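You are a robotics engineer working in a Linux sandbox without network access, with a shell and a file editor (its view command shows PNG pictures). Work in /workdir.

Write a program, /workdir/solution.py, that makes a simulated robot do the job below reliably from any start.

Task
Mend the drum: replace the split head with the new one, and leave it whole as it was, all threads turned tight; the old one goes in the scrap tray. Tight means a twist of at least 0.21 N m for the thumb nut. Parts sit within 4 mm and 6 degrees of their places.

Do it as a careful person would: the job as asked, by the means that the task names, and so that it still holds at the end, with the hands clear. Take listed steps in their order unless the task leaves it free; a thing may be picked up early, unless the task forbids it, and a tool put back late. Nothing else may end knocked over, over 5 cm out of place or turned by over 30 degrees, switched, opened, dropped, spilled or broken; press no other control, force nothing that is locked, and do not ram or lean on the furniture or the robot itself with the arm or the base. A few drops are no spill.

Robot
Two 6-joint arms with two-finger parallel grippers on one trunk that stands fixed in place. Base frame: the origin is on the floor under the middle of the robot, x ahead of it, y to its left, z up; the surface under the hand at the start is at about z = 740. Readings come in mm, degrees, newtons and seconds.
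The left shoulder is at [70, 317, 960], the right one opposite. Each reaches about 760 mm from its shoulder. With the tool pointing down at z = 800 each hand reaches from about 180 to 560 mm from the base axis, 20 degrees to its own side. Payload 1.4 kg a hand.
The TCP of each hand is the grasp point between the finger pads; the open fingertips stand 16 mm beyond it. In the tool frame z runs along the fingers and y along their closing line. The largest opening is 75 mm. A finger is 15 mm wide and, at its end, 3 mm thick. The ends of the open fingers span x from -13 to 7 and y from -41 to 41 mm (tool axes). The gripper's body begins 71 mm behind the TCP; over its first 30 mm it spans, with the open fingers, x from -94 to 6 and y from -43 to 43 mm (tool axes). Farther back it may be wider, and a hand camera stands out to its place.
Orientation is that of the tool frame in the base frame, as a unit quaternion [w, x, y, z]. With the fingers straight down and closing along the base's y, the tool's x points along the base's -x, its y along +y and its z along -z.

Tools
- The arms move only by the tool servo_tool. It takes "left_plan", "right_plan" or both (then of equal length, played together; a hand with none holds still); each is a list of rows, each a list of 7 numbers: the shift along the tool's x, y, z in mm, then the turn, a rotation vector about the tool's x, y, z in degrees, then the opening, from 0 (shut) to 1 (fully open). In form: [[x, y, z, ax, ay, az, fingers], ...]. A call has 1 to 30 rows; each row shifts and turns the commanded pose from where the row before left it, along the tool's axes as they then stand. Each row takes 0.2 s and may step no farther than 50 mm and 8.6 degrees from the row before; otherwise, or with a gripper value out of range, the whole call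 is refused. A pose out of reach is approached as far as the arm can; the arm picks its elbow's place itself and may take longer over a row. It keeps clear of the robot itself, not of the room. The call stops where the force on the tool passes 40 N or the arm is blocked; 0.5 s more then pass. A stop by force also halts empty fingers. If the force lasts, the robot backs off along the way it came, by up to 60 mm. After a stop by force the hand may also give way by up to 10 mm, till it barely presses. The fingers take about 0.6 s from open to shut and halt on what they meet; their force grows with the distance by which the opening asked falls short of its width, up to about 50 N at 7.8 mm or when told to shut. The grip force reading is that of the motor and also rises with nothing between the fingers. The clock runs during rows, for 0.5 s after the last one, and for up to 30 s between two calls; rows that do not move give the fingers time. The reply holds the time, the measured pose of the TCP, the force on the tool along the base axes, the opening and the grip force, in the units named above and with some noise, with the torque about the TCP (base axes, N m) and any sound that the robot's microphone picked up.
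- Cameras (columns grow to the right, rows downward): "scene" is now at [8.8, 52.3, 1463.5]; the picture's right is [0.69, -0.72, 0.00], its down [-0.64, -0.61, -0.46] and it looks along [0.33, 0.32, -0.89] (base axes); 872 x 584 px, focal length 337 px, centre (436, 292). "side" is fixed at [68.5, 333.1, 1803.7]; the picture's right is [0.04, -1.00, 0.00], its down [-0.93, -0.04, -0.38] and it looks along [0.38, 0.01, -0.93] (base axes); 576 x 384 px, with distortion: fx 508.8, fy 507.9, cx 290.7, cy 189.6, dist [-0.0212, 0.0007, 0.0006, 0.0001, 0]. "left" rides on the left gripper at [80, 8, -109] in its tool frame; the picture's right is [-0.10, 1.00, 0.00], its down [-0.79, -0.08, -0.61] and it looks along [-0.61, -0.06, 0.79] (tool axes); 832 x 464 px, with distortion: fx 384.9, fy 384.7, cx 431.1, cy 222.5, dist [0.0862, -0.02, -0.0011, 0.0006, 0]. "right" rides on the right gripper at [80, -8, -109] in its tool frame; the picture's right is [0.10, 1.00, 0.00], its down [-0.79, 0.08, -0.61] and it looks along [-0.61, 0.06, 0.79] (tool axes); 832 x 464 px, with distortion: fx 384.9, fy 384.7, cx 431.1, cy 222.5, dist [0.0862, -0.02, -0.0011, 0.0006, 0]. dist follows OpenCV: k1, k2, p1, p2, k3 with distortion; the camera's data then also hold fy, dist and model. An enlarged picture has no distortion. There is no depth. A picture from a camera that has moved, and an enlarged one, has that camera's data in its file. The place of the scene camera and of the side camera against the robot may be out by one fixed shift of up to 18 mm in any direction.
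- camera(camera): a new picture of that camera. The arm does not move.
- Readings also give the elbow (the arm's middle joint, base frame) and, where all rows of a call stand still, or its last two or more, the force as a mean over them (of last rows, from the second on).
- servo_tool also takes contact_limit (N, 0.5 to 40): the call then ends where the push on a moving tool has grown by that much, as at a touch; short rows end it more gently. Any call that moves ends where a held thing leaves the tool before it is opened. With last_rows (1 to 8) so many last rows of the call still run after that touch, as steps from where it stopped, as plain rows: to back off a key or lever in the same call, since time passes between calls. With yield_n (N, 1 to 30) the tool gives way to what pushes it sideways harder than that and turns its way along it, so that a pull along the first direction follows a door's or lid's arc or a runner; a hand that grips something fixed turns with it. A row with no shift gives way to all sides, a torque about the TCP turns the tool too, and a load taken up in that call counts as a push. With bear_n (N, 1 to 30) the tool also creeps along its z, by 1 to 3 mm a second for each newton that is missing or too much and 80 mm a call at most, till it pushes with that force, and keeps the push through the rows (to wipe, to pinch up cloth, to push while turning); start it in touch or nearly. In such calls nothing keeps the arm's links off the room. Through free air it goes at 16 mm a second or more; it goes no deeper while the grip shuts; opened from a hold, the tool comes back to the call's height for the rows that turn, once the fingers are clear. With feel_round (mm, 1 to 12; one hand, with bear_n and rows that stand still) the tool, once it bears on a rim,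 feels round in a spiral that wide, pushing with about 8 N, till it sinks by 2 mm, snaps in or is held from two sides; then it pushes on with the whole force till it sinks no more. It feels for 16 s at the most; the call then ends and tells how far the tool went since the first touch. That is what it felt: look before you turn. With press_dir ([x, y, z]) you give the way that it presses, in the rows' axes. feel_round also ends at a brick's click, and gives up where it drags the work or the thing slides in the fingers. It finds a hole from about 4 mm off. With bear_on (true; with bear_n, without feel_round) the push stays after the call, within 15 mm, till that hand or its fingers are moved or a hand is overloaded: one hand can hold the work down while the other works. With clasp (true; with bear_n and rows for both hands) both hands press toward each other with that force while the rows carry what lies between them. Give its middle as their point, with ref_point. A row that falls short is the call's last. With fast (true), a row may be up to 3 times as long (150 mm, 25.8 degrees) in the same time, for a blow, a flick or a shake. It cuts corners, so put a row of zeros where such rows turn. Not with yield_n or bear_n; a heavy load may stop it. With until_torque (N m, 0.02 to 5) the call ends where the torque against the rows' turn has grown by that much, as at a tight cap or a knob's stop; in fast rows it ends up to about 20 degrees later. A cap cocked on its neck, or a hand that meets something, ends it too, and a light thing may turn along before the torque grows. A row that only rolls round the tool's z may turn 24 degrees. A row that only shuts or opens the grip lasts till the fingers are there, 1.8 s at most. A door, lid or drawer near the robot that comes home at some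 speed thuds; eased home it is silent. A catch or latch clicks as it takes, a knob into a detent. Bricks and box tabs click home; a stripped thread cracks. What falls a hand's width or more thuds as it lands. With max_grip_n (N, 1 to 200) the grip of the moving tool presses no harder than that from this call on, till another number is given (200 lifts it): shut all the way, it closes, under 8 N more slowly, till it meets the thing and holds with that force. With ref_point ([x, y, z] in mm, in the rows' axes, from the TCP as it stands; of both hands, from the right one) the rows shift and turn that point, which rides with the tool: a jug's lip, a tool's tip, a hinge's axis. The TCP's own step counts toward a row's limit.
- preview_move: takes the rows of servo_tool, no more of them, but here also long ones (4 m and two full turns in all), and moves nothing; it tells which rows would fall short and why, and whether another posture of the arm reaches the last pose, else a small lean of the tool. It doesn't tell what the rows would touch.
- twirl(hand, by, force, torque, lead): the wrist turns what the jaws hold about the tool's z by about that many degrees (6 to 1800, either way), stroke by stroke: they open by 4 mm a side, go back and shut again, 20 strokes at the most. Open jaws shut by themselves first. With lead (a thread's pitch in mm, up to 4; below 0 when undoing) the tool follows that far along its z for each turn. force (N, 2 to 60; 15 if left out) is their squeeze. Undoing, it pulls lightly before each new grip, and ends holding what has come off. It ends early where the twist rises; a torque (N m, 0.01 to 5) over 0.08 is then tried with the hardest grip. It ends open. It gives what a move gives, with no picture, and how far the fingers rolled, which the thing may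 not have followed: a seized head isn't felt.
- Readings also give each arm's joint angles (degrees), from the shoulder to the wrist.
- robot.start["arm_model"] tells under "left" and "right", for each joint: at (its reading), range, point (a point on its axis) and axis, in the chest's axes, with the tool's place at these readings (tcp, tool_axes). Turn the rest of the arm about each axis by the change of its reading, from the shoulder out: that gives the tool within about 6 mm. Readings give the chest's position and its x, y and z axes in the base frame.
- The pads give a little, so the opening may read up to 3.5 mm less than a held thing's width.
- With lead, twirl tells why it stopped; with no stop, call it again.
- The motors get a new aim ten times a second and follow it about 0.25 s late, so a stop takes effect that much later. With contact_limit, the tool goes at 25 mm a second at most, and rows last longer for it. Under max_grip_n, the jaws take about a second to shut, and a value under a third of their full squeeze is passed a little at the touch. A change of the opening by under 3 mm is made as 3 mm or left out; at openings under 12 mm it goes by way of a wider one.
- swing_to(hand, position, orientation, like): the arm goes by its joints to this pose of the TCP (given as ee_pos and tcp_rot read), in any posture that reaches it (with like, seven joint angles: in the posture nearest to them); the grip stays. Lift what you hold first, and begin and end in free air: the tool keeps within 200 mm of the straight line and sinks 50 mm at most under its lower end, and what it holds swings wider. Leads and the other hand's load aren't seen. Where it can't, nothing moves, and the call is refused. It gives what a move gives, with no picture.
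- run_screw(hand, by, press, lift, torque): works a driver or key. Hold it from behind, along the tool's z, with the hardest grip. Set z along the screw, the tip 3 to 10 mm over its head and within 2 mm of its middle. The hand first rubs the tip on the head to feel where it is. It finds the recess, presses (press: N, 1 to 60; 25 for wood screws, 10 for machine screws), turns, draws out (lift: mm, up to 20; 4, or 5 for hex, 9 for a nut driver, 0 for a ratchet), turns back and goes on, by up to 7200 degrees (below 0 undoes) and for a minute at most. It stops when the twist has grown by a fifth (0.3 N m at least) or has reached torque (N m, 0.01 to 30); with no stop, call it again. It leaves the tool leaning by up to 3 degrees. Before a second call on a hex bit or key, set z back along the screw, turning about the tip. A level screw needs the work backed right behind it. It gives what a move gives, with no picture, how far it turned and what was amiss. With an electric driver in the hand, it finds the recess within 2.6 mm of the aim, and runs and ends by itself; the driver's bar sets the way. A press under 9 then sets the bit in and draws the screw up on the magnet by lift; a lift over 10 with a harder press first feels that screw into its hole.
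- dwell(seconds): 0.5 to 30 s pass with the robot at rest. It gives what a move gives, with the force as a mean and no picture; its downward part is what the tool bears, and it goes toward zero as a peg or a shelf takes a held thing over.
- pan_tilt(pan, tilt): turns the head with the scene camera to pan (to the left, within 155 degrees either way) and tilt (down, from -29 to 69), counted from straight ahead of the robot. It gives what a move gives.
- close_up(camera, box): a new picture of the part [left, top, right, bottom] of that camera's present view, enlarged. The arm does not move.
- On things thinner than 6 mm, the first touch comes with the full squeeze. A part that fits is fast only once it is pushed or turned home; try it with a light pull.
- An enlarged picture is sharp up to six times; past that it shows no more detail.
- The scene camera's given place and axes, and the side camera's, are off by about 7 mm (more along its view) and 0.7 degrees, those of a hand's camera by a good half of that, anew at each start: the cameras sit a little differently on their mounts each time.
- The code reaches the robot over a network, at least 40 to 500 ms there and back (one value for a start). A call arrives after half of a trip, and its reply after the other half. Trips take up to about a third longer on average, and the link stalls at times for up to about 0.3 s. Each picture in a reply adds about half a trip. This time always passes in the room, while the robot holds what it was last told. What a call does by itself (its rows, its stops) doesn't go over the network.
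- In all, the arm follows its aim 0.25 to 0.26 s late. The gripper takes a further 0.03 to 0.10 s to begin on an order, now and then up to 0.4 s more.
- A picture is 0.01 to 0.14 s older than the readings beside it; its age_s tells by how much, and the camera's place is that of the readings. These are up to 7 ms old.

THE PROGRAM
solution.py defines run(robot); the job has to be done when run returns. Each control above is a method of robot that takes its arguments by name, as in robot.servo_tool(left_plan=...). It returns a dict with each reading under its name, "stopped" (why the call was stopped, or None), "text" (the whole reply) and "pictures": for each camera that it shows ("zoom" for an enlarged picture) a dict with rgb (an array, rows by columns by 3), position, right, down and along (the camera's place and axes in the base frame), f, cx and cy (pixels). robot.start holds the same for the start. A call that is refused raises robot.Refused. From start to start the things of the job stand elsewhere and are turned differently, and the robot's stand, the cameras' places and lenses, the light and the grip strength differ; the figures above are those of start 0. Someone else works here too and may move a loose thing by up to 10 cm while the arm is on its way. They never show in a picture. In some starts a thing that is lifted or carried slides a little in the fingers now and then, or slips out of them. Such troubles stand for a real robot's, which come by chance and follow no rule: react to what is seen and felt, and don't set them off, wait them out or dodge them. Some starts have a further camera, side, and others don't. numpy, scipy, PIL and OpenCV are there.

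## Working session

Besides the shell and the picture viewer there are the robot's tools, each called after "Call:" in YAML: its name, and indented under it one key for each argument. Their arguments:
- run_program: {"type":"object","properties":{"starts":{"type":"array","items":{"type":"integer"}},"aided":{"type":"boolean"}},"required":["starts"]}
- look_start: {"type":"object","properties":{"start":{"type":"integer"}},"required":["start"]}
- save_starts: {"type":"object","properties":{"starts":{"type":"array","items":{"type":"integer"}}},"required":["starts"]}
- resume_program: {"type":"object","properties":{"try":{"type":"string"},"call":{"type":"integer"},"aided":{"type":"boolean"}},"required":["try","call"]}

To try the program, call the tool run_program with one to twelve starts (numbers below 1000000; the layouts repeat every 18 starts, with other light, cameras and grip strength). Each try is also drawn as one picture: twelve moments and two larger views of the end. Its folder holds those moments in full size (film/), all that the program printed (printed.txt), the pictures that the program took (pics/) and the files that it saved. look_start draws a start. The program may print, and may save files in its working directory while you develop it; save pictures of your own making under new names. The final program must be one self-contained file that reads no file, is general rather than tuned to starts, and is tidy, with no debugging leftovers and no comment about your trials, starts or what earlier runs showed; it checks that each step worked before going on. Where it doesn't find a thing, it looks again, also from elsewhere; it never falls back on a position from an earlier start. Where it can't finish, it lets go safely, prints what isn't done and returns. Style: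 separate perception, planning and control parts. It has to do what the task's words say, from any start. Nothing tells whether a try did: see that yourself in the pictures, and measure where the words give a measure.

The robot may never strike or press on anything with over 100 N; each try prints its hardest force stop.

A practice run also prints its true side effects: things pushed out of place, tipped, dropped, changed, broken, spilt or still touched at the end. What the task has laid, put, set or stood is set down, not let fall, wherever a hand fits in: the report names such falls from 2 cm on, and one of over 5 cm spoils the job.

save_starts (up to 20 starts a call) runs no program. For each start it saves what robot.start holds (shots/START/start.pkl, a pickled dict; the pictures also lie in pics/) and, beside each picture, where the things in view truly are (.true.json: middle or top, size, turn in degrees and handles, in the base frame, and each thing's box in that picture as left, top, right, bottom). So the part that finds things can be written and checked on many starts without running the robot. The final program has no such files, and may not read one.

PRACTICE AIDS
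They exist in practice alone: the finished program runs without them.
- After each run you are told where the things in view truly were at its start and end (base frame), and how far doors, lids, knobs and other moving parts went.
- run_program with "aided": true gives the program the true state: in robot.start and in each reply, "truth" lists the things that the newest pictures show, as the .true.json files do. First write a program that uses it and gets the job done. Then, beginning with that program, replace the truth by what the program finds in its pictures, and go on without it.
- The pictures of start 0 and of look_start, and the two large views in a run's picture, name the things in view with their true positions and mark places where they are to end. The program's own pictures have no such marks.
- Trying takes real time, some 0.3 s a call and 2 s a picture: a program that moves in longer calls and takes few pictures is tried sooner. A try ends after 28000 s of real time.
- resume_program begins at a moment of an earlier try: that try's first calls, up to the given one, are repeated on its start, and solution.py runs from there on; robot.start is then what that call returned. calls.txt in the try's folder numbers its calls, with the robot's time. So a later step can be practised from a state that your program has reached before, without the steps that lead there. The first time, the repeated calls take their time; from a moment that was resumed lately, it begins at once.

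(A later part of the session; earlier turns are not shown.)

```bash
cd /workdir && wc -l src/* && cat src/70_nuts.py
```

```text
   188 src/00_geometry.py
   303 src/10_edges.py
   238 src/20_shapes.py
   182 src/25_scene.py
    60 src/27_fallen.py
   120 src/30_estimate.py
   307 src/40_world.py
   375 src/45_plans.py
   273 src/50_arm.py
   185 src/60_eyes.py
   194 src/65_crew.py
   325 src/70_nuts.py
   104 src/75_hoop.py
   145 src/80_heads.py
   194 src/90_job.py
  3193 total


# ======================================================================================
# The job: thumb nuts
# ======================================================================================

KNOB_FIRM, KNOB_HARD = 24.0, 18.0       # openings asked of fingers that hold a knob, and that tighten it


class NutWork:
    """Turns the thumb nut of one rod in strokes about its own axis."""

    HOVER = 13.0        # rise of the hand at which the fingers pass over the knob
    LOWEST = 2.5        # a nut nearer to its seat than this is taken higher up, so that the fingers pass over the hoop
    RELEASE = 6.0       # turns over its seat at which a nut leaves the thread
    SLACK = 0.38        # turns over its seat at which a nut just clears the hoop

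    # Twists in N m as the wrist reads them, which adds about 0.05 of its own friction.
    BEARING, LEAST, SNUG, FULL = 0.17, 0.26, 0.34, 0.46

    def __init__(self, crew, i):
        self.world, self.eyes, self.i, self.name = crew.world, crew.eyes, i, NUTS[i]
        self.arm = crew.take_arm(needed(plan_strokes(self.world, crew.reaches, i), f"the {self.name} is out of reach").side)
        self.strokes = needed(plan_strokes(self.world, [self.arm.reach], i), f"the {self.name} is out of reach")
        self.azimuth = self.entry = self.strokes.middle     # of the hand now, and as it last went down round the knob
        self.leads, self.least_astray = {}, np.inf
        note('NUT', i, self.strokes.side, self.strokes.lean, round(self.strokes.lo), round(self.strokes.hi), 't', self.arm.reply['t'])  #DBG

    @property
    def undone(self):
        """Turns by which the nut stands over its seat."""
        return self.world.fitted[self.name][2, 3] - NUT_SEAT

    def grip_pose(self, azimuth, rise=0.0):
        return nut_grip(self.world.rod(self.i, NUT_SEAT + max(self.undone, self.LOWEST) + rise), azimuth, self.strokes.lean)

    def arc(self, azimuth, step, offset=np.zeros(3), rise=0.0, drift=np.zeros(3)):
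        """Read joint values that carry the hand round the nut, and by a drift, and then rest."""
        shares = np.r_[gentle_shares(int(abs(azimuth - self.azimuth) / step) + 2), 1]
        poses = [shift(*(s * drift)) @ self.grip_pose(self.azimuth + s * (azimuth - self.azimuth), rise) for s in shares]
        return list(self.arm.joints(np.array(poses) @ shift(*offset)))

    def approach(self, first, last):
        """Come over the nut and look at it from both ends of a stroke that will run from first to last."""
        self.arm.travel(self.arm.joints(self.grip_pose(last, self.HOVER + 10)), NUT_CLEAR)
        self.azimuth = last
        self.eyes.confirm(self.arm, "drum")
        self.swing((first + last) / 2)
        self.regrip(first)

    def let_go(self):
        """Open and raise the fingers over the knob; one that has caught on the hoop is turned back out."""
        arm, hover = self.arm, self.grip_pose(self.azimuth, self.HOVER)
        for more in (0, 7):
            arm.glide(shift(z=more) @ hover, opening=NUT_CLEAR, fast=True)
            if arm.miss(hover)[2] < 9:
                return
            note('   let go miss', arm.miss(hover), arm.width, arm.force)  #DBG
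        arm.play(self.arc(self.entry, 6, rise=self.HOVER), KNOB_FIRM + 8)
        raise Mishap(f"the fingers did not come free of the {self.name}")

    def swing(self, azimuth):
        """Let go, go round over the knob, and look."""
        self.let_go()
        self.arm.play(self.arc(azimuth, 24, rise=self.HOVER), fast=True)
        self.azimuth = azimuth
        if not self.eyes.look(self.arm, "drum"):
            raise Mishap("the drum is not seen under the hand")

    def regrip(self, azimuth):
        """Bring the open fingers round the knob where the next stroke begins."""
        self.swing(azimuth)
        self.entry = azimuth
        self.leads[azimuth] = self.arm.settle(self.grip_pose(azimuth), 7, self.leads.get(azimuth, np.zeros(3)))

    def homing(self, degrees):
        """A drift of the hand that draws a drum which has crept back toward its place, as long as that helps."""
        share = self.world.share_astray()
        self.least_astray = min(self.least_astray, share)
        if share > max(self.least_astray + 0.06, 0.4):
            return np.zeros(3)
        astray = self.world.rod(self.i, drum="home") - self.world.rod(self.i)
        distance = np.linalg.norm(astray) + 1e-9
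        return astray / distance * np.clip(0.5 * (distance - 5), 0, 9) * min(abs(degrees) / 90, 1)

    def stroke(self, azimuth, step=None, press=0.0, opening=KNOB_FIRM, **options):
        """Close on the knob and turn it to an azimuth; returns whether a torque that was asked for ended that."""
        arm, start, asked = self.arm, self.arm.tool, azimuth - self.azimuth
        step = step or 24 - 0.4 * abs(self.strokes.lean)
        offset = np.clip(arm.miss(self.grip_pose(self.azimuth)), (-3, 0, -3), (3, 0, 1.5))
        path = self.arc(azimuth, step, offset, drift=self.homing(asked) + (asked / 360 - press) * UP)
        try:
            twisted = arm.play(path, opening, fast=step > 8.5, **options)
        finally:
            turned = asked / 2 + wrap(heading(arm.tool[:, 1]) - heading(start[:, 1]) - asked / 2)
            self.azimuth += turned
            self.world.fitted[self.name] = rod_pose(self.i, NUT_SEAT + max(self.undone + turned / 360, 0))
            self.world.touch()
        note('   stroke %.1f -> %.2f' % (turned, self.undone), twisted or '', 'homing', self.homing(asked)[:2], 'end miss', arm.miss(self.grip_pose(self.azimuth) @ shift(*offset)), 'w', arm.width, 'Mz', arm.torque[2], 'F', arm.force)  #DBG
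        if arm.width < KNOB_FIRM + 2:
            raise Mishap(f"the {self.name} is not between the fingers")
        return twisted

    def drum_yaw(self):
        """How far the drum stands turned from its place; it is looked at again if it has been touched."""
        if self.world.touched and not any(self.eyes.look(viewer, "drum") for viewer in (self.eyes.scene, self.arm)):
            raise Mishap("the drum is not seen")
        return heading(self.world.astray()[:, 0])

    # --- off

    def loosen(self):
        """Undo the first bit slowly, and see that the drum does not turn along."""
        before = self.drum_yaw()
        self.stroke(self.azimuth + 25, step=4)
        along = self.drum_yaw() - before
        if along > 10:
            self.stroke(self.azimuth - along, step=4)
            raise Mishap(f"the drum turns along with the {self.name}")

    def run_up(self, undone):
        """Spin the nut up until it stands so many turns over its seat."""
        strokes = self.strokes
        while self.undone < undone - 0.07:
            if self.azimuth > strokes.hi - 20:
                self.regrip(strokes.lo)
            self.stroke(min(strokes.hi, self.azimuth + 360 * (undone - self.undone)))

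    def take_off(self):
        strokes = self.strokes
        self.approach(strokes.lo, strokes.hi)
        if self.undone < 0.1:
            self.loosen()
        self.run_up(self.RELEASE - 0.1)
        half = min(strokes.span, 120) / 2
        for _ in range(8):
            self.regrip(strokes.middle - half)
            self.stroke(strokes.middle + half, step=10, press=-2.5, until_torque=self.LEAST)
            if self.lift_off():
                return
        raise Mishap(f"the {self.name} does not come off")

    def lift_off(self):
        """Draw the gripped nut off its rod; returns False if it still holds."""
        arm, world, start, counted = self.arm, self.world, self.arm.tool, self.world.fitted[self.name]
        arm.relax()
        arm.glide(shift(z=13) @ start, step=3)
        note('   lift', arm.tool[:3, 3] - start[:3, 3], arm.force, tr(self))  #DBG
        if arm.tool[2, 3] - start[2, 3] > 6:
            arm.hold(self.name, inv(start) @ world.place("drum") @ rod_pose(self.i, NUT_SEAT + THREAD))
            world.remove(self.name)
            arm.glide(shift(z=30) @ start, step=8, free=True)
            self.eyes.check_load(arm)
            if self.eyes.look(arm, "drum"):
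                return True
            arm.unload()
            world.fitted[self.name] = counted
        arm.glide(start, step=3)
        return False

    # --- on

    def run_down(self):
        """Spin the nut down until it just clears the hoop, which then cannot tip when another nut is drawn up."""
        strokes = self.strokes
        self.approach(strokes.hi, strokes.lo)
        while self.undone > self.SLACK + 0.06:
            if self.azimuth < strokes.lo + 20:
                self.regrip(strokes.hi)
            goal = max(strokes.lo, self.azimuth - 360 * (self.undone - self.SLACK))
            twisted = self.stroke(goal, press=2.5 * (self.undone > THREAD - 1), until_torque=self.LEAST)
            if twisted and min(self.inch(-7), self.inch(-7)) > self.LEAST:
                self.world.fitted[self.name] = SEATS[self.name]
        self.swing(self.azimuth)

    def inch(self, degrees):
        """Turn the nut by a short step with the hardest grip; returns the twist that the step met."""
        if self.azimuth + degrees < self.strokes.lo:
            self.regrip(self.strokes.hi)
        self.stroke(self.azimuth + degrees, step=4, press=0.5, opening=KNOB_HARD)
        note('   twist', degrees, self.arm.torque[2], tr(self))  #DBG
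        return -np.sign(degrees) * self.arm.torque[2]

    def draw_up(self, goal):
        """Turn the nut on until the twist reaches a goal, the drum turns along or the fingers slip; returns that twist."""
        before, twists = self.drum_yaw(), [self.inch(-7)]
        while twists[-1] < goal and sum(twist > self.LEAST for twist in twists[-8:]) < 8:
            if twists[-1] > self.BEARING and self.drum_yaw() < before - 2:
                break
            if len(twists) > 20 * THREAD:
                raise Mishap(f"the {self.name} does not meet its seat")
            twists.append(self.inch(-7 if twists[-1] > 0.7 * self.BEARING else -20))
        self.arm.relax()
        note('DRAWN', self.i, goal, np.round(twists, 2).tolist(), 'drum %.1f' % (heading(self.world.astray()[:, 0]) - before))  #DBG
        self.world.fitted[self.name] = SEATS[self.name]
        return max(twists[-4:])

    def snug(self):
        """Draw the nut up lightly."""
        self.approach(self.strokes.hi, self.strokes.lo)
        self.draw_up(self.SNUG)
        self.swing(self.azimuth)

    def tighten(self):
        """Draw the nut up fully, once a short turn back has shown that it bears on the hoop.
        One that has only jammed on its thread is undone by a turn first."""
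        strokes = self.strokes
        self.approach(strokes.hi, strokes.lo)
        for attempt in range(6):
            self.draw_up(self.SNUG)
            if self.inch(8) < self.BEARING:
                self.run_up(1.0)
            elif self.draw_up(self.FULL) > (self.SNUG if attempt < 3 else self.LEAST):
                self.swing(self.azimuth)
                return
            self.regrip(strokes.hi - strokes.span * (attempt + 1) / 10)
        raise Mishap(f"the {self.name} does not get tight")


class NutCarry:
    """Carries the thumb nut of one rod to the table and back."""

    def __init__(self, crew, i, keep_out=()):
        self.crew, self.world, self.eyes = crew, crew.world, crew.eyes
        self.i, self.name, self.keep_out = i, NUTS[i], keep_out

    def pick_up(self, pinch):
        arm, world = self.crew.take_arm(needed(pinch, f"the {self.name} is out of reach").side), self.world
        note('PICK', self.name, pinch.side, round(pinch.azimuth), pinch.lean, pinch.height, 'tilt %.0f' % tilt_of(world.pose(self.name)))  #DBG
        arm.travel(arm.joints(shift(z=30) @ pinch.pose(world.pose(self.name))), NUT_WIDE)
        tilt = tilt_of(world.pose(self.name))
        self.eyes.confirm(arm, self.name)
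        nut = world.pose(self.name)
        if abs(tilt_of(nut) - tilt) > 20:
            raise Mishap(f"the {self.name} lies otherwise than it seemed")
        arm.settle(pinch.pose(nut), 8, free=True)
        arm.grip(33)
        arm.hold(self.name, pinch.held(inv(arm.tool) @ nut))
        world.remove(self.name)
        arm.glide(shift(z=35) @ arm.tool, step=10, opening=KNOB_FIRM if pinch.height > KNOB_FOOT else 0, free=True)
        self.eyes.check_load(arm)

    def set_down(self):
        arm, world = self.crew.arm, self.world
        place, azimuth, lying = needed(plan_nut_spot(world, arm.reach, arm.load_pose, world.rod(self.i), self.keep_out),
                                       f"there is no place for the {self.name}")
        note('  spot', place, round(azimuth), lying, 'lean %.0f' % held_lean(arm.load_pose))  #DBG
        arm.travel(arm.joints(carrying(arm.load_pose, place + 20 * UP, azimuth, lying)))
        self.eyes.check_load(arm)
        if not arm.lower(carrying(arm.load_pose, place, azimuth, lying)):
            raise Mishap(f"the {self.name} did not meet the table")
        arm.relax()
        world.lay(self.name, nut_at_rest(arm.tool @ arm.load_pose))
        arm.unload()
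        arm.grip(33)
        arm.glide(shift(z=30) @ arm.tool, step=10, opening=NUT_WIDE)
        self.eyes.confirm(arm, self.name)

    def righting(self):
        """A pinch toward standing the nut up. If there is none, the nut is first carried to a freer place as it lies."""
        crew, world = self.crew, self.world
        if plan_righting(world, crew.reaches, self.name) is None:
            self.pick_up(plan_any_pinch(world, crew.reaches, self.name))
            crew.put_aside()
            crew.arm.back_off()
            world.lose(self.name, world.pose(self.name))
            crew.find_lost(self.name)
        return plan_righting(world, crew.reaches, self.name)

    def stand(self):
        """Leave the nut standing on the table; one that has fallen takes more than one move."""
        for _ in range(5):
            if self.world.stands_on(self.name, 0):
                return
            if not self.crew.load:
                self.pick_up(self.righting())
            self.set_down()
        raise Mishap(f"the {self.name} does not stand")

    def fetch(self):
        """Bring the nut to its rod; it is set down and taken anew until it sits well enough in the fingers."""
        crew, world = self.crew, self.world
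        for _ in range(5):
            if not crew.load:
                pinch = None if world.toppled(self.name) else plan_fetch(world, crew.reaches, self.i)
                self.pick_up(pinch or self.righting())
            azimuth = plan_slip(world, crew.arm.reach, self.i, crew.arm.load_pose)
            if azimuth is not None:
                return self.slip_on(azimuth)
            self.set_down()
        raise Mishap(f"the {self.name} cannot be brought to its rod")

    def slip_on(self, azimuth):
        """Lower the held nut over its rod and leave it there."""
        arm, world, lead = self.crew.arm, self.world, np.zeros(3)
        arm.travel(arm.joints(carrying(arm.load_pose, world.rod(self.i, ROD_TOP + 28), azimuth)))
        self.eyes.confirm(arm, "drum")
        for attempt in range(8):
            arm.glide(carrying(arm.load_pose, world.rod(self.i, ROD_TOP + 26) + lead, azimuth), step=6)
            self.eyes.look(arm, "drum")
            tip = self.eyes.rod_tip(arm, self.i)

            def miss():
                return apply(arm.tool, arm.load_pose[:3, 3]) - tip
            for _ in range(3):
                T = carrying(arm.load_pose, tip + lead, azimuth)
                arm.glide(shift(z=-5) @ T, step=4)
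                landing = miss()
                if landing[2] > -2.5:
                    arm.wind(shift(z=-5) @ T, 0, 1.5 + 0.2 * attempt, 2)
                arm.glide(shift(z=-12) @ T, step=4)
                world.touch()
                note('INSERT', attempt, lead, 'landing', landing, 'miss', miss(), 'F', arm.force)  #DBG
                if miss()[2] < -4.5:
                    break
                lead = lead - landing * [0.7, 0.7, 0]
                arm.glide(shift(z=12) @ T, step=6)
            self.eyes.check_load(arm)
            if -11.5 < miss()[2] < -4.5 and np.hypot(*miss()[:2]) < 5:
                arm.relax()
                arm.unload()
                world.fitted[self.name] = rod_pose(self.i, NUT_SEAT + THREAD)
                arm.glide(shift(z=25) @ arm.tool, step=8, opening=NUT_CLEAR)
                return
        raise Mishap(f"the {self.name} does not go over its rod")
```

```bash
cd /workdir && cat src/90_job.py && cat src/45_plans.py
```

```text
# ======================================================================================
# The job as a whole
# ======================================================================================

class Job:
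    """The steps of the repair. Each one starts from what the world holds, so it can be repeated after a mishap."""

    TRIES = 7

    def __init__(self, robot):
        self.crew = Crew(robot)
        self.world = self.crew.world
        self.setbacks = (Mishap, robot.Refused, ValueError, cv2.error)
        self.tightened = [0] * 4                        # how often each nut has been drawn up
        self.steps = [("find the parts", self.crew.survey),
                      ("take the thumb nuts off", self.remove_nuts),
                      ("take the hoop off", self.remove_hoop),
                      ("put the split head in the scrap tray", self.scrap_old_head),
                      ("lay the new head on the shell", self.fit_new_head),
                      ("put the hoop back", self.fit_hoop),
                      ("put the thumb nuts back", self.fit_nuts),
                      ("tighten the thumb nuts", self.tighten_nuts),
                      ("leave the drum in its place", self.bring_drum_home),
                      ("check the drum", self.check)]

    def nut_order(self, rods, crosswise=False):
        crew = self.crew
        order = plan_nut_order(self.world, crew.reaches, crew.arm and crew.arm.name, rods, crosswise)
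        return sorted(order, key=lambda i: NUTS[i] != crew.load)

    def remove_nuts(self):
        crew, world = self.crew, self.world
        world.remove("hoop's place")
        plan = plan_hoop(world, crew.reaches, crew.eye)
        if plan:
            world.stand("hoop's place", plan[2])
        keep_out = head_room(world, crew.reaches)
        for i in self.nut_order([i for i, name in enumerate(NUTS) if not world.stands_on(name, 0)]):
            if NUTS[i] in world.fitted:
                NutWork(crew, i).take_off()
            NutCarry(crew, i, keep_out).stand()
        world.remove("hoop's place")

    def take_hoop(self):
        crew = self.crew
        if not crew.load:
            side, grip = needed(plan_hoop_take(self.world, crew.reaches, crew.eye), "no arm can take the hoop")
            HoopWork(crew, side).take(grip)

    def remove_hoop(self):
        crew, world = self.crew, self.world
        if "hoop" in world.fitted:
            side, grip, spot = needed(plan_hoop(world, crew.reaches, crew.eye), "no arm can carry the hoop to a free place")
            HoopWork(crew, side).take(grip)
        else:
            self.take_hoop()
            spot = plan_hoop_spot(world, crew.reaches, crew.arm.name, inv(crew.arm.load_pose), crew.arm.tool)[1]
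        HoopWork(crew, crew.arm.name).set_down(needed(spot, "there is no place for the hoop"))

    def pose_on_drum(self, name):
        """The pose in the drum's frame of a part that should lie on the drum."""
        T = self.crew.fitted_pose(name)
        if not near_seat(name, T):
            self.world.lose(name, self.world.pose(name))
            raise Mishap(f"the {name} is not seen on its seat")
        return T

    def seat_head(self, name):
        """See that a head lies level on the shell, pushing it over where it does not; returns whether it does."""
        for _ in range(4):
            T = self.pose_on_drum(name)
            if on_seat(name, T):
                return True
            nudge_head(self.crew, name, T)
        return False

    def scrap_old_head(self):
        crew, world = self.crew, self.world
        if "old head" in world.fitted:
            self.seat_head("old head")
        if "old head" not in world.standing:
            work = HeadWork(crew, "old head", "drum", "tray")
            if not crew.load:
                work.take_from_shell()
            work.leave_in_tray()
            if not crew.find("old head"):
                world.lose("old head", world.pose("old head"))
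                raise Mishap("the split head is not seen in the scrap tray")
        if not world.stands_on("old head", TRAY_FLOOR):
            raise Unfinished("the split head does not lie in the scrap tray")

    def fit_new_head(self):
        crew, world = self.crew, self.world
        if "new head" in world.standing and not world.stands_on("new head", NEW_HEAD_LEVEL):
            raise Unfinished("the new head lies where no finger gets under it")
        if "new head" not in world.fitted:
            work = HeadWork(crew, "new head", "rest", "drum")
            if not crew.load:
                work.take_from_rest()
            work.lay_on_shell()
        if not self.seat_head("new head"):
            raise Mishap("the new head does not lie level on the shell")

    def fit_hoop(self):
        crew, world = self.crew, self.world
        for _ in range(4):
            if "hoop" in world.fitted and on_seat("hoop", self.pose_on_drum("hoop")):
                return
            self.take_hoop()
            quarter = plan_hoop_quarter(world, crew.arm.reach, inv(crew.arm.load_pose), crew.eye)
            HoopWork(crew, crew.arm.name).put_on(quarter)
        raise Mishap("the hoop does not lie level on the head")

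    def fit_nuts(self):
        world = self.world
        down = NUT_SEAT + NutWork.SLACK + 0.1
        rods = [i for i, name in enumerate(NUTS) if name not in world.fitted or world.fitted[name][2, 3] > down]
        for i in self.nut_order(rods):
            if NUTS[i] not in world.fitted:
                NutCarry(self.crew, i).fetch()
            NutWork(self.crew, i).run_down()

    def tighten_nuts(self):
        """Twice round, crosswise, since each nut eases its neighbours as it draws the hoop down."""
        for done, turn_on in enumerate((NutWork.snug, NutWork.tighten)):
            for i in self.nut_order([i for i in range(4) if self.tightened[i] == done], crosswise=True):
                turn_on(NutWork(self.crew, i))
                self.tightened[i] += 1

    def bring_drum_home(self):
        crew, world = self.crew, self.world
        for _ in range(4):
            if not crew.find("drum"):
                raise Mishap("the drum is not seen")
            note('astray', world.astray()[:2, 3], heading(world.astray()[:, 0]))  #DBG
            if world.share_astray() < 0.6:
                return
            side, grip = needed(plan_hoop_take(world, crew.reaches, crew.eye), "no arm can take the drum by its hoop")
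            HoopWork(crew, side).slide_home(grip)
        if world.share_astray() > 0.95:
            raise Unfinished("the drum has crept from its place")

    def check(self):
        for name in ("hoop", *NUTS):
            if not any(on_seat(name, self.crew.fitted_pose(name)) for _ in range(2)):
                raise Unfinished(f"the {name} is not seen on its seat")

    def persist(self, step):
        """Carry a step out, looking again and repeating it after each mishap."""
        mishaps, trouble = collections.Counter(), None
        while max(mishaps.values(), default=0) < self.TRIES:
            try:
                if trouble and self.crew.arm:
                    self.crew.recover()
                return step()
            except self.setbacks as mishap:
                trouble = str(mishap)
                mishaps[len(self.world.fitted), sum(self.tightened)] += 1
                print(f"Trying again: {trouble}")
                trace()  #DBG
        raise Unfinished(trouble)

    def withdraw(self):
        """Set down what is held and take the hands clear, as far as that can be done."""
        crew = self.crew
        for _ in range(3):
            try:
                if crew.load:
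                    crew.put_aside()
                if crew.arm and not crew.load:
                    crew.arm.back_off()
                    crew.park(crew.arm)
                return
            except self.setbacks as mishap:
                print(f"While withdrawing: {mishap}")

    def do(self):
        while self.steps:
            try:
                checkpoint(self)  #DBG
                self.persist(self.steps[0][1])
            except Unfinished as reason:
                self.withdraw()
                print(f"Stopped because {reason}. Not done: {', '.join(text for text, _ in self.steps)}.")
                return
            del self.steps[0]
        self.withdraw()
        print("The drum is mended.")


def run(robot):
    Job(robot).do()


# ======================================================================================
# Planning: grips, strokes and parking places
# ======================================================================================

PINCH = np.array([-1.0, 0.0, 10.0])     # where the pads take a small thing, in the tool's frame
TIPS = np.array([0.5, 0.0, 16.0])       # the middle between the fingertips
KNOB_GRIP, BARREL_GRIP = 32.7, 8.0      # heights of the pinch over a nut's foot
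NUT_CLEAR, NUT_WIDE = 42.0, 55.0        # openings at which the fingers pass round a knob on its rod, and on the table
ASIDE = (0, -25, 25, -50, 50, -80, 80)  # turns of a hand away from its arm's own line, the handiest first


def nut_grip(foot, azimuth, lean):
    return shift(*(foot + KNOB_GRIP * UP)) @ tool_turn(azimuth, lean) @ shift(*-PINCH)


def held_lean(load_pose):
    """The lean of the hand at which a nut that it holds is upright."""
    return np.degrees(np.arctan2(-load_pose[0, 2], -load_pose[2, 2]))


def carrying(load_pose, place, azimuth, lying=False):
    """The tool pose that has a held nut standing, or lying along the azimuth, at a place."""
    lean = held_lean(load_pose)
    R = tool_turn(azimuth, max(lean - 90 * np.sign(lean), -28) if lying else lean)
    if not lying:
        R = turn(*np.degrees(np.cross((R @ load_pose)[:3, 2], UP))) @ R
    nut = R @ load_pose
    return shift(*(place - np.r_[middle_of(NUT, nut)[:2], apply(nut, NUT.rim)[:, 2].min()])) @ R


class Pinch:
    """How a loose nut is taken: by which arm, at what azimuth and lean of the hand, and how far from its foot.
    A square pinch closes across the axis of a nut that lies on its side."""

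    def __init__(self, side, azimuth, lean, height=KNOB_GRIP, square=True):
        self.side, self.azimuth, self.lean, self.height, self.square = side, azimuth, lean, height, square

    def pose(self, nut):
        squaring = wrap(heading(nut[:, 2]) - self.azimuth, 180) * (self.square and abs(nut[2, 2]) < 0.95)
        return shift(*apply(nut, self.height * UP)) @ tool_turn(self.azimuth + squaring, self.lean) @ shift(*-PINCH)

    def held(self, T):
        """A nut's pose in the tool's frame once the fingers have closed; a square pinch centres and straightens it."""
        if not self.square:
            return T
        return shift(*(apply(T, self.height * UP) * [1, 0, 1])) @ inv(tool_turn(0, held_lean(T))) @ shift(z=-self.height)


class Strokes:
    """How a nut is turned: by which arm, at what lean of the hand, and between which azimuths."""

    def __init__(self, side, lean, lo, hi):
        self.side, self.lean, self.lo, self.hi = side, lean, lo, hi
        self.middle, self.span = (lo + hi) / 2, hi - lo


def plan_strokes(world, reaches, i):
    """The longest stroke on the nut of one rod, with a hand as upright as can be and with reach to spare for a drum
    that creeps away; None if there is none."""
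    options = []
    for reach, lean in itertools.product(reaches, (0, 8, 16, 24, 30, 36, -10)):
        azimuths = heading(world.rod(i) - reach.kin.base) + np.arange(-105, 106, 5.0)
        poses = np.array([[nut_grip(world.rod(i, NUT_SEAT + rise), a, lean) for a in azimuths] for rise in (0, 24)])
        clear = (reach.room(reach.joints(poses), NUT_CLEAR, [f"rod {i}", f"knob {i}"], margin=5) > 1.5).all(0)
        for spare in (0, 12, 24):
            clear &= (reach.kin.margin(reach.joints(shift(*(spare * direction(azimuths.mean()))) @ poses)) > 5).all(0)
            ends = np.flatnonzero(np.diff(np.r_[0, clear, 0])).reshape(-1, 2)
            options += [(5 * (b - a) - 1.5 * abs(lean) + 2.5 * spare, Strokes(reach.side, lean, azimuths[a], azimuths[b - 1]))
                        for a, b in ends if b - a > 8]
    return max(options, key=lambda option: option[0])[1] if options else None


def pinch_ease(world, reach, name, pinches):
    """How freely a hand comes down on a loose nut; less so where the drum hides the nut from its camera."""
    poses = np.array([pinch.pose(world.pose(name)) for pinch in pinches])
    ease = np.minimum(reach.ease(poses, NUT_WIDE, [name]), reach.ease(shift(z=30) @ poses, NUT_WIDE, [name]))
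    drum, to_drum = drum_shape(world.fitted), inv(world.place("drum"))
    nut = apply(to_drum @ world.pose(name), NUT.rim)
    for k in np.flatnonzero(ease > 4):
        hidden = drum.hides(nut, apply(to_drum @ shift(z=30) @ poses[k], HAND_CAMERA)).mean()
        ease[k] = min(ease[k], max(15 - 20 * hidden, 4))
    return ease


def plan_slip(world, reach, i, load_pose):
    """The azimuth at which a hand best lowers a held nut over its rod; None if it cannot."""
    if not -14 < held_lean(load_pose) < 38:
        return None
    aside = np.arange(-100, 101, 10.0)
    azimuths = heading(world.rod(i) - reach.kin.base) + aside
    poses = [[carrying(load_pose, world.rod(i, height), a) for a in azimuths] for height in (NUT_SEAT, ROD_TOP + 30)]
    ease = reach.holding().ease(poses, NUT_CLEAR, [f"rod {i}"]).min(0)
    return azimuths[np.argmax(np.minimum(ease, 10) - np.abs(aside) / 25)] if ease.max() > 4 else None


def plan_fetch(world, reaches, i):
    """A pinch on a standing nut with which it can be lowered over its rod; None if there is none.
    The arm that will turn the nut is preferred, and a lean at which its camera sees the barrel."""
    turner = getattr(plan_strokes(world, reaches, i), "side", None)
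    for reach in sorted(reaches, key=lambda reach: reach.side != turner):
        line = heading(world.place(NUTS[i])[:3, 3] - reach.kin.base)
        for lean in (16, 8, 24, 32, 0, -10):
            pinches = [Pinch(reach.side, line + aside, lean) for aside in ASIDE]
            ease = pinch_ease(world, reach, NUTS[i], pinches)
            if ease.max() > 3 and plan_slip(world, reach, i, inv(nut_grip(np.zeros(3), 0, lean))) is not None:
                return pinches[np.argmax(ease > min(ease.max() - 1, 10))]
    return None


def plan_righting(world, reaches, name):
    """The pinch on a nut, however it lies, that leaves it nearest to upright in the hand; None if there is none."""
    nut, options = world.pose(name), []
    for reach in reaches:
        line = heading(nut[:3, 3] - reach.kin.base)
        azimuths = line + np.array(ASIDE) if abs(nut[2, 2]) >= 0.95 else heading(nut[:, 2]) + np.array([0, 180])
        height = BARREL_GRIP if tilt_of(nut) > 120 else KNOB_GRIP - 2
        pinches = [Pinch(reach.side, azimuth, lean, height) for azimuth in azimuths for lean in range(-45, 46, 3)]
        for pinch, ease in zip(pinches, pinch_ease(world, reach, name, pinches)):
            lean = held_lean(inv(pinch.pose(nut)) @ nut)
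            if ease > 1.5 and abs(lean) < 140:
                options.append((abs(lean - 3) - min(ease, 6), pinch))
    return min(options, key=lambda option: option[0])[1] if options else None


def plan_any_pinch(world, reaches, name):
    """The freest pinch on a nut at whatever angle to its axis; None if there is none."""
    nut, options = world.pose(name), []
    for reach in reaches:
        height = BARREL_GRIP if tilt_of(nut) > 120 else KNOB_FOOT - 3
        pinches = [Pinch(reach.side, azimuth, lean, height, False) for azimuth in range(0, 360, 15) for lean in range(-9, 46, 6)]
        options += zip(pinch_ease(world, reach, name, pinches), pinches)
    ease, pinch = max(options, key=lambda option: option[0])
    return pinch if ease > 0 else None


def plan_nut_order(world, reaches, side, rods, crosswise=False):
    """An order of the rods that changes arms least often, beginning with the arm on the given side."""
    sides = {i: getattr(plan_strokes(world, reaches, i), "side", None) for i in rods}

    def cost(order):
        used = [side, *(sides[i] for i in order)]
        crossing = len(order) < 4 or abs(order[0] - order[1]) == 2
        return sum(a != b for a, b in zip(used[:-1], used[1:])) + 9 * (crosswise and not crossing)
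    return min(itertools.permutations(rods), key=cost)


def plan_view(reach, mount, target, turned=0.0, distance=250.0, lean=10.0):
    """Joint values from which the hand's camera has the target beyond its fingertips; None if there are none.
    turned counts from the arm's own line to the target."""
    sight, line = rotvec((0, -28, 0)) @ UP, heading(target - reach.kin.base)
    options = [(abs(a) / 15 + abs(b - lean) / 10 + abs(d) / 25, tool_turn(line + turned + a, b), distance + d)
               for a in (0, -20, 20, -45, 45) for b in (-10, 0, 10, 20, 30, 40, 50, 60) for d in (0, -30, 30, -60, 60, 110)]
    options.sort(key=lambda option: option[0])
    q = reach.joints(np.array([shift(*(target - apply(R, mount[:3, 3] + d * sight))) @ R for _, R, d in options]))
    good = np.flatnonzero(reach.room(q, 75) > 20)
    return q[good[0]] if len(good) else None


def free_places(world, radius, height, near, keep_out=()):
    """Bare places on the table for a round thing, the handiest first; keep_out holds balls that the arms need."""
    places = np.dstack([TopView.GRID, np.full(TopView.CELLS, TABLE)])[::3, ::3].reshape(-1, 3)
    edge = TopView.lookup(world.table, world.on_map(places)) - radius
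    bare = (edge > 12) & (np.abs(apply(inv(world.place("tray")), places)).max(1) > TRAY_HALF)
    places, edge = places[bare], edge[bare]
    balls = np.column_stack([places + 15 * UP, np.full(len(places), radius)])
    gap = np.minimum(world.clearance(balls, ["table"]), body_clearance(balls)) - 35
    for x in (x for x in keep_out if x[2] - x[3] < TABLE + height + 40):
        beside = np.hypot(*(places - x[:3]).T[:2]) - radius
        gap = np.minimum(gap, corner_distance(beside - 15, x[2] - TABLE - height) - x[3] - 12)
    cost = np.linalg.norm(places - near, axis=1) - 3 * np.minimum(edge, 70) - 3 * np.minimum(gap, 30) - 12 * np.minimum(gap, 0)
    return places[gap > -25][np.argsort(cost[gap > -25])]


def spots(reach, places, grips, width, apart=80.0):
    """Yields places where a held thing can be set down, well apart, each with the tool pose for it.
    grips(place) lists the tool poses to choose from."""
    places = places[np.linalg.norm(places - reach.kin.base, axis=1) < 760]
    while len(places):
        poses = np.array(grips(places[0]))
        ease = np.minimum(reach.ease(poses, width, ["table"]), reach.ease(shift(z=50) @ poses, width))
        ease *= reach.holding().ease(poses, width) > 2
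        if ease.max() > 8:
            yield places[0], poses[np.argmax(ease > min(ease.max() - 1, 12))]
        places = places[np.linalg.norm(places - places[0], axis=1) > (apart if ease.max() > 8 else 15)]


def plan_nut_spot(world, reach, load_pose, near, keep_out):
    """(place, azimuth, lying) for setting a held nut down; None if there is no place. A nut that the hand cannot
    stand upright is laid across the arm's line, from where a second pinch can."""
    places = free_places(world, KNOB_RADIUS + 10, NUT_HEIGHT, near, keep_out)
    for lying, asides in ((False, ASIDE), (True, (-80, 80, -55, 55, -105, 105))):
        def grips(place):
            return [carrying(load_pose, place, heading(place - reach.kin.base) + aside, lying) for aside in asides]
        if abs(abs(held_lean(load_pose)) - 90 * lying) < 55:
            for place, T in spots(reach, places, grips, NUT_WIDE + 5):
                return place, heading(T[:, 1]) - 90, lying
    return None


# --- the hoop

HOOP_CLEAR = 24.0                       # opening at which the fingers pass on both sides of the hoop's wall
FITTED = ("drum", "fitted hoop", *(f"knob {i}" for i in range(4)))


def hoop_grips(lean):
    """Tool poses in the hoop's frame that pinch its wall from above between two ears, the best first."""
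    at = shift(HOOP_WALL, 0, 10.5 + 5 * np.sin(np.radians(lean)))
    return np.array([quarter @ turn(z=45 + aside) @ at @ tool_turn(way, lean) @ shift(*-TIPS)
                     for aside in (0, -15, 15) for way in (90, -90) for quarter in QUARTERS])


def hoop_ease(reach, poses, ignore):
    return np.minimum(reach.ease(poses, HOOP_CLEAR, ignore), reach.ease(shift(z=45) @ poses, HOOP_CLEAR, ignore))


def hoop_merit(world, reach, poses, eye):
    """How well tool poses suit the hoop on the drum: they are free, and the scene camera sees past the arm."""
    ease = hoop_ease(reach, poses, FITTED)
    hidden = reach.hidden_share(shift(z=25) @ poses, apply(world.place("drum", ROD_TOP), HOOP.rim), eye)
    return np.where(ease > 5, ease - 30 * hidden, -np.inf)


def quarter_merits(world, reach, grips, eye):
    """The merit of each grip for each quarter turn of the hoop on the drum; its former turn is preferred."""
    drum = world.place("drum", HOOP_SEAT)
    return np.array([hoop_merit(world, reach, drum @ quarter @ grips, eye) - 8 * (k > 0) for k, quarter in enumerate(QUARTERS)])


def plan_hoop_quarter(world, reach, grip, eye):
    return QUARTERS[quarter_merits(world, reach, grip[None], eye).argmax()]


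def hoop_takes(world, reach, eye):
    """Yields (cost, grip) for each lean at which a hand can take the hoop from where it lies and work at the drum."""
    ignore = FITTED if "hoop" in world.fitted else ["hoop"]
    for lean in (0, 15, 30):
        grips = hoop_grips(lean)
        ease = hoop_ease(reach, world.pose("hoop") @ grips, ignore)
        merit = quarter_merits(world, reach, grips, eye).max(0) + np.minimum(ease - 8, 0) - np.arange(len(grips)) / 16
        merit[ease < 3] = -np.inf
        if merit.max() > -np.inf:
            yield lean / 3 - merit.max() / 2, grips[merit.argmax()]


def plan_hoop_take(world, reaches, eye):
    """(side, grip) for taking the hoop; None if no arm can."""
    options = [(cost, reach.side, grip) for reach in reaches for cost, grip in hoop_takes(world, reach, eye)]
    note('  hoop take', [(round(o[0]), o[1][0]) for o in options])  #DBG
    return min(options, key=lambda option: option[0])[1:] if options else None


# --- the heads

class SideGrip:
    """A hand that points at a head from the side and a little from above, one finger over its edge and one under it."""

    def __init__(self, side, roll, azimuth, pitch):
        self.side, self.roll, self.azimuth, self.pitch = side, roll, azimuth, pitch
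        self.ahead, self.turn = direction(azimuth), tool_turn(azimuth, 90 - pitch, roll)

    def edge(self, centre):
        return centre - HEAD_RADIUS * self.ahead

    def pose(self, edge, depth, width):
        """The tool pose that has a point on the lower pad, so far behind its tip, at an opening."""
        return shift(*edge) @ self.turn @ shift(-TIPS[0], np.sign(self.turn[2, 1]) * width / 2, depth - TIPS[2])


HEAD_CLEAR = 34.0                       # opening at which the fingers pass round a head's edge
HEAD_WAYS = (("drum", "tray"), ("rest", "drum"))
SHALLOW, DEEP = 8.0, 18.0               # how far the lower finger reaches under a head on the shell, and on its rest


def tray_edge(world, grip):
    """Where the near edge of a head lies when the head is at the tray's far side."""
    tray = world.place("tray", TRAY_FLOOR)
    room = (TRAY_HALF - 10 - HEAD_RADIUS) / np.abs(grip.ahead @ tray[:3, :2]).max()
    return grip.edge(tray[:3, 3] + room * grip.ahead)


def head_stations(world, where, grip):
    """The tool poses that the hand passes through as it takes or leaves a head, and what it may touch there."""
    if where == "drum":
        edge, ignore = grip.edge(world.place("drum", HEAD_SEAT)[:3, 3]), FITTED
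        steps = (-4, SHALLOW), (-4, -20), (25, -25), (160 * np.sin(np.radians(grip.pitch)) + 20, DEEP)
    elif where == "rest":
        edge, ignore = grip.edge(world.place("new head", NEW_HEAD_LEVEL)[:3, 3]), ("new head", *FITTED[1:])
        steps = (-4, DEEP), (-4, -20), (25, -25), (70, DEEP)
    else:
        edge, ignore = tray_edge(world, grip), FITTED[1:]
        steps = (2 * HEAD_RADIUS * np.sin(np.radians(grip.pitch)) + 35, SHALLOW), (25, SHALLOW), (32, -12), (70, -12)
    return [grip.pose(edge + rise * UP, depth, HEAD_CLEAR) for rise, depth in steps], ignore


def plan_side_grip(world, reach, roll, where):
    """(cost, grip) of the flattest free side grip at the drum, the rest or the tray."""
    best = np.inf, None
    for pitch in {"drum": (10, 14, 18, 22, 26), "rest": (10, 14, 18, 22), "tray": (20, 26, 32, 38, 44, 50)}[where]:
        grips = [SideGrip(reach.side, roll, azimuth, pitch) for azimuth in range(-150, 151, 3)]
        stations = [head_stations(world, where, grip) for grip in grips]
        ease = reach.ease([poses for poses, _ in stations], HEAD_CLEAR, stations[0][1]).min(1)
        ease = np.minimum(ease, (np.roll(ease, 1) + ease + np.roll(ease, -1)).clip(0) / 3 + 1)
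        cost = pitch / (3 if where == "tray" else 1) - 1.5 * min(ease.max(), 9)
        if ease.max() > 2.5 and cost < best[0]:
            best = cost, grips[ease.argmax()]
        if ease.max() >= 9:
            break
    return best


def plan_head_move(world, reaches, source, target):
    """(cost, grip, grip): the side grips of one arm at the two ends of a head's way; None where there are none."""
    options = [(999.0, None, None)]
    for reach, roll in itertools.product(reaches, (-90, 90)):
        cost, take = plan_side_grip(world, reach, roll, source)
        if take:
            more, leave = plan_side_grip(world, reach, roll, target)
            options.append((cost + more, take, leave))
    return min(options, key=lambda option: option[0])


def plan_nudge(world, reaches, side, head):
    """(side, poses) for shut fingers that come down beside the low side of a head and push it to the shell's middle;
    None if no arm can. The head's pose and the tool's are in the drum's frame."""
    low, options = heading(head[:2, 3] + 40 * head[:2, 2]), []
    for reach, aside, way, lean in itertools.product(reaches, (0, -12, 12, -24, 24, -36, 36), (90, -90), (0, 15, 30)):
        clear = HEAD_RADIUS + head[:3, 3] @ direction(low + aside) + 18
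        poses = [turn(z=low + aside) @ shift(radius, 0, HEAD_SEAT + rise) @ tool_turn(way, lean) @ shift(*-TIPS)
                 for radius, rise in ((clear, 55), (clear, -5), (HEAD_RADIUS + 3, -5))]
        ease = reach.ease(world.place("drum") @ poses, 0, ["drum"]).min()
        if ease > 4:
            options.append((abs(aside) / 6 + lean / 8 + 3 * (reach.side != side) - min(ease, 8), reach.side, poses))
    return min(options, key=lambda option: option[0])[1:] if options else None


def head_room(world, reaches):
    """Balls for the room that the hands and the heads will need as the heads are changed."""
    balls = [np.zeros((0, 4))]
    for way in HEAD_WAYS:
        for where, grip in zip(way, filter(None, plan_head_move(world, reaches, *way)[1:])):
            reach = next(reach for reach in reaches if reach.side == grip.side)
            balls += list(reach.balls(reach.joints(np.array(head_stations(world, where, grip)[0])), HEAD_CLEAR))
            note('  head plan', where, grip.side, grip.roll, grip.azimuth, grip.pitch)  #DBG
    return np.vstack(balls)


def plan_hoop_spot(world, reaches, side, grip, start):
    """(cost, pose) of the place on the table where a hand, coming from a tool pose, parks the hoop so that it least
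    hinders the change of heads."""
    carrier = next(reach for reach in reaches if reach.side == side).holding(rim_balls(HOOP, inv(grip)))
    places = free_places(world, EAR_REACH - 12, HOOP_HEIGHT, world.place("drum")[:3, 3])
    found = spots(carrier, places, lambda place: [upright(*place, yaw) @ grip for yaw in range(0, 360, 20)], HOOP_CLEAR)
    options = [(np.inf, None)]
    for rank, (_, T) in enumerate(itertools.islice(found, 3)):
        cost = 2 * rank + 60 * (not carrier.goes_plainly(start, shift(z=25) @ T))
        world.stand("hoop's place", T @ inv(grip))
        options.append((cost + sum(plan_head_move(world, reaches, *way)[0] for way in HEAD_WAYS), T @ inv(grip)))
        world.remove("hoop's place")
    return min(options, key=lambda option: option[0])


def plan_hoop(world, reaches, eye):
    """(side, grip, the hoop's pose on the table) for taking the hoop off the drum; None if no arm can."""
    options = []
    for reach in reaches:
        for cost, grip in hoop_takes(world, reach, eye):
            more, spot = plan_hoop_spot(world, reaches, reach.side, grip, shift(z=60) @ world.pose("hoop") @ grip)
            options += [(cost + more, reach.side, grip, spot)] * (spot is not None)
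            if any(option[1] == reach.side for option in options) and min(option[0] for option in options) < 16:
                break
    note('  hoop options', [(round(o[0]), o[1][0], o[3][:2, 3].round()) for o in options])  #DBG
    return min(options, key=lambda option: option[0])[1:] if options else None
```

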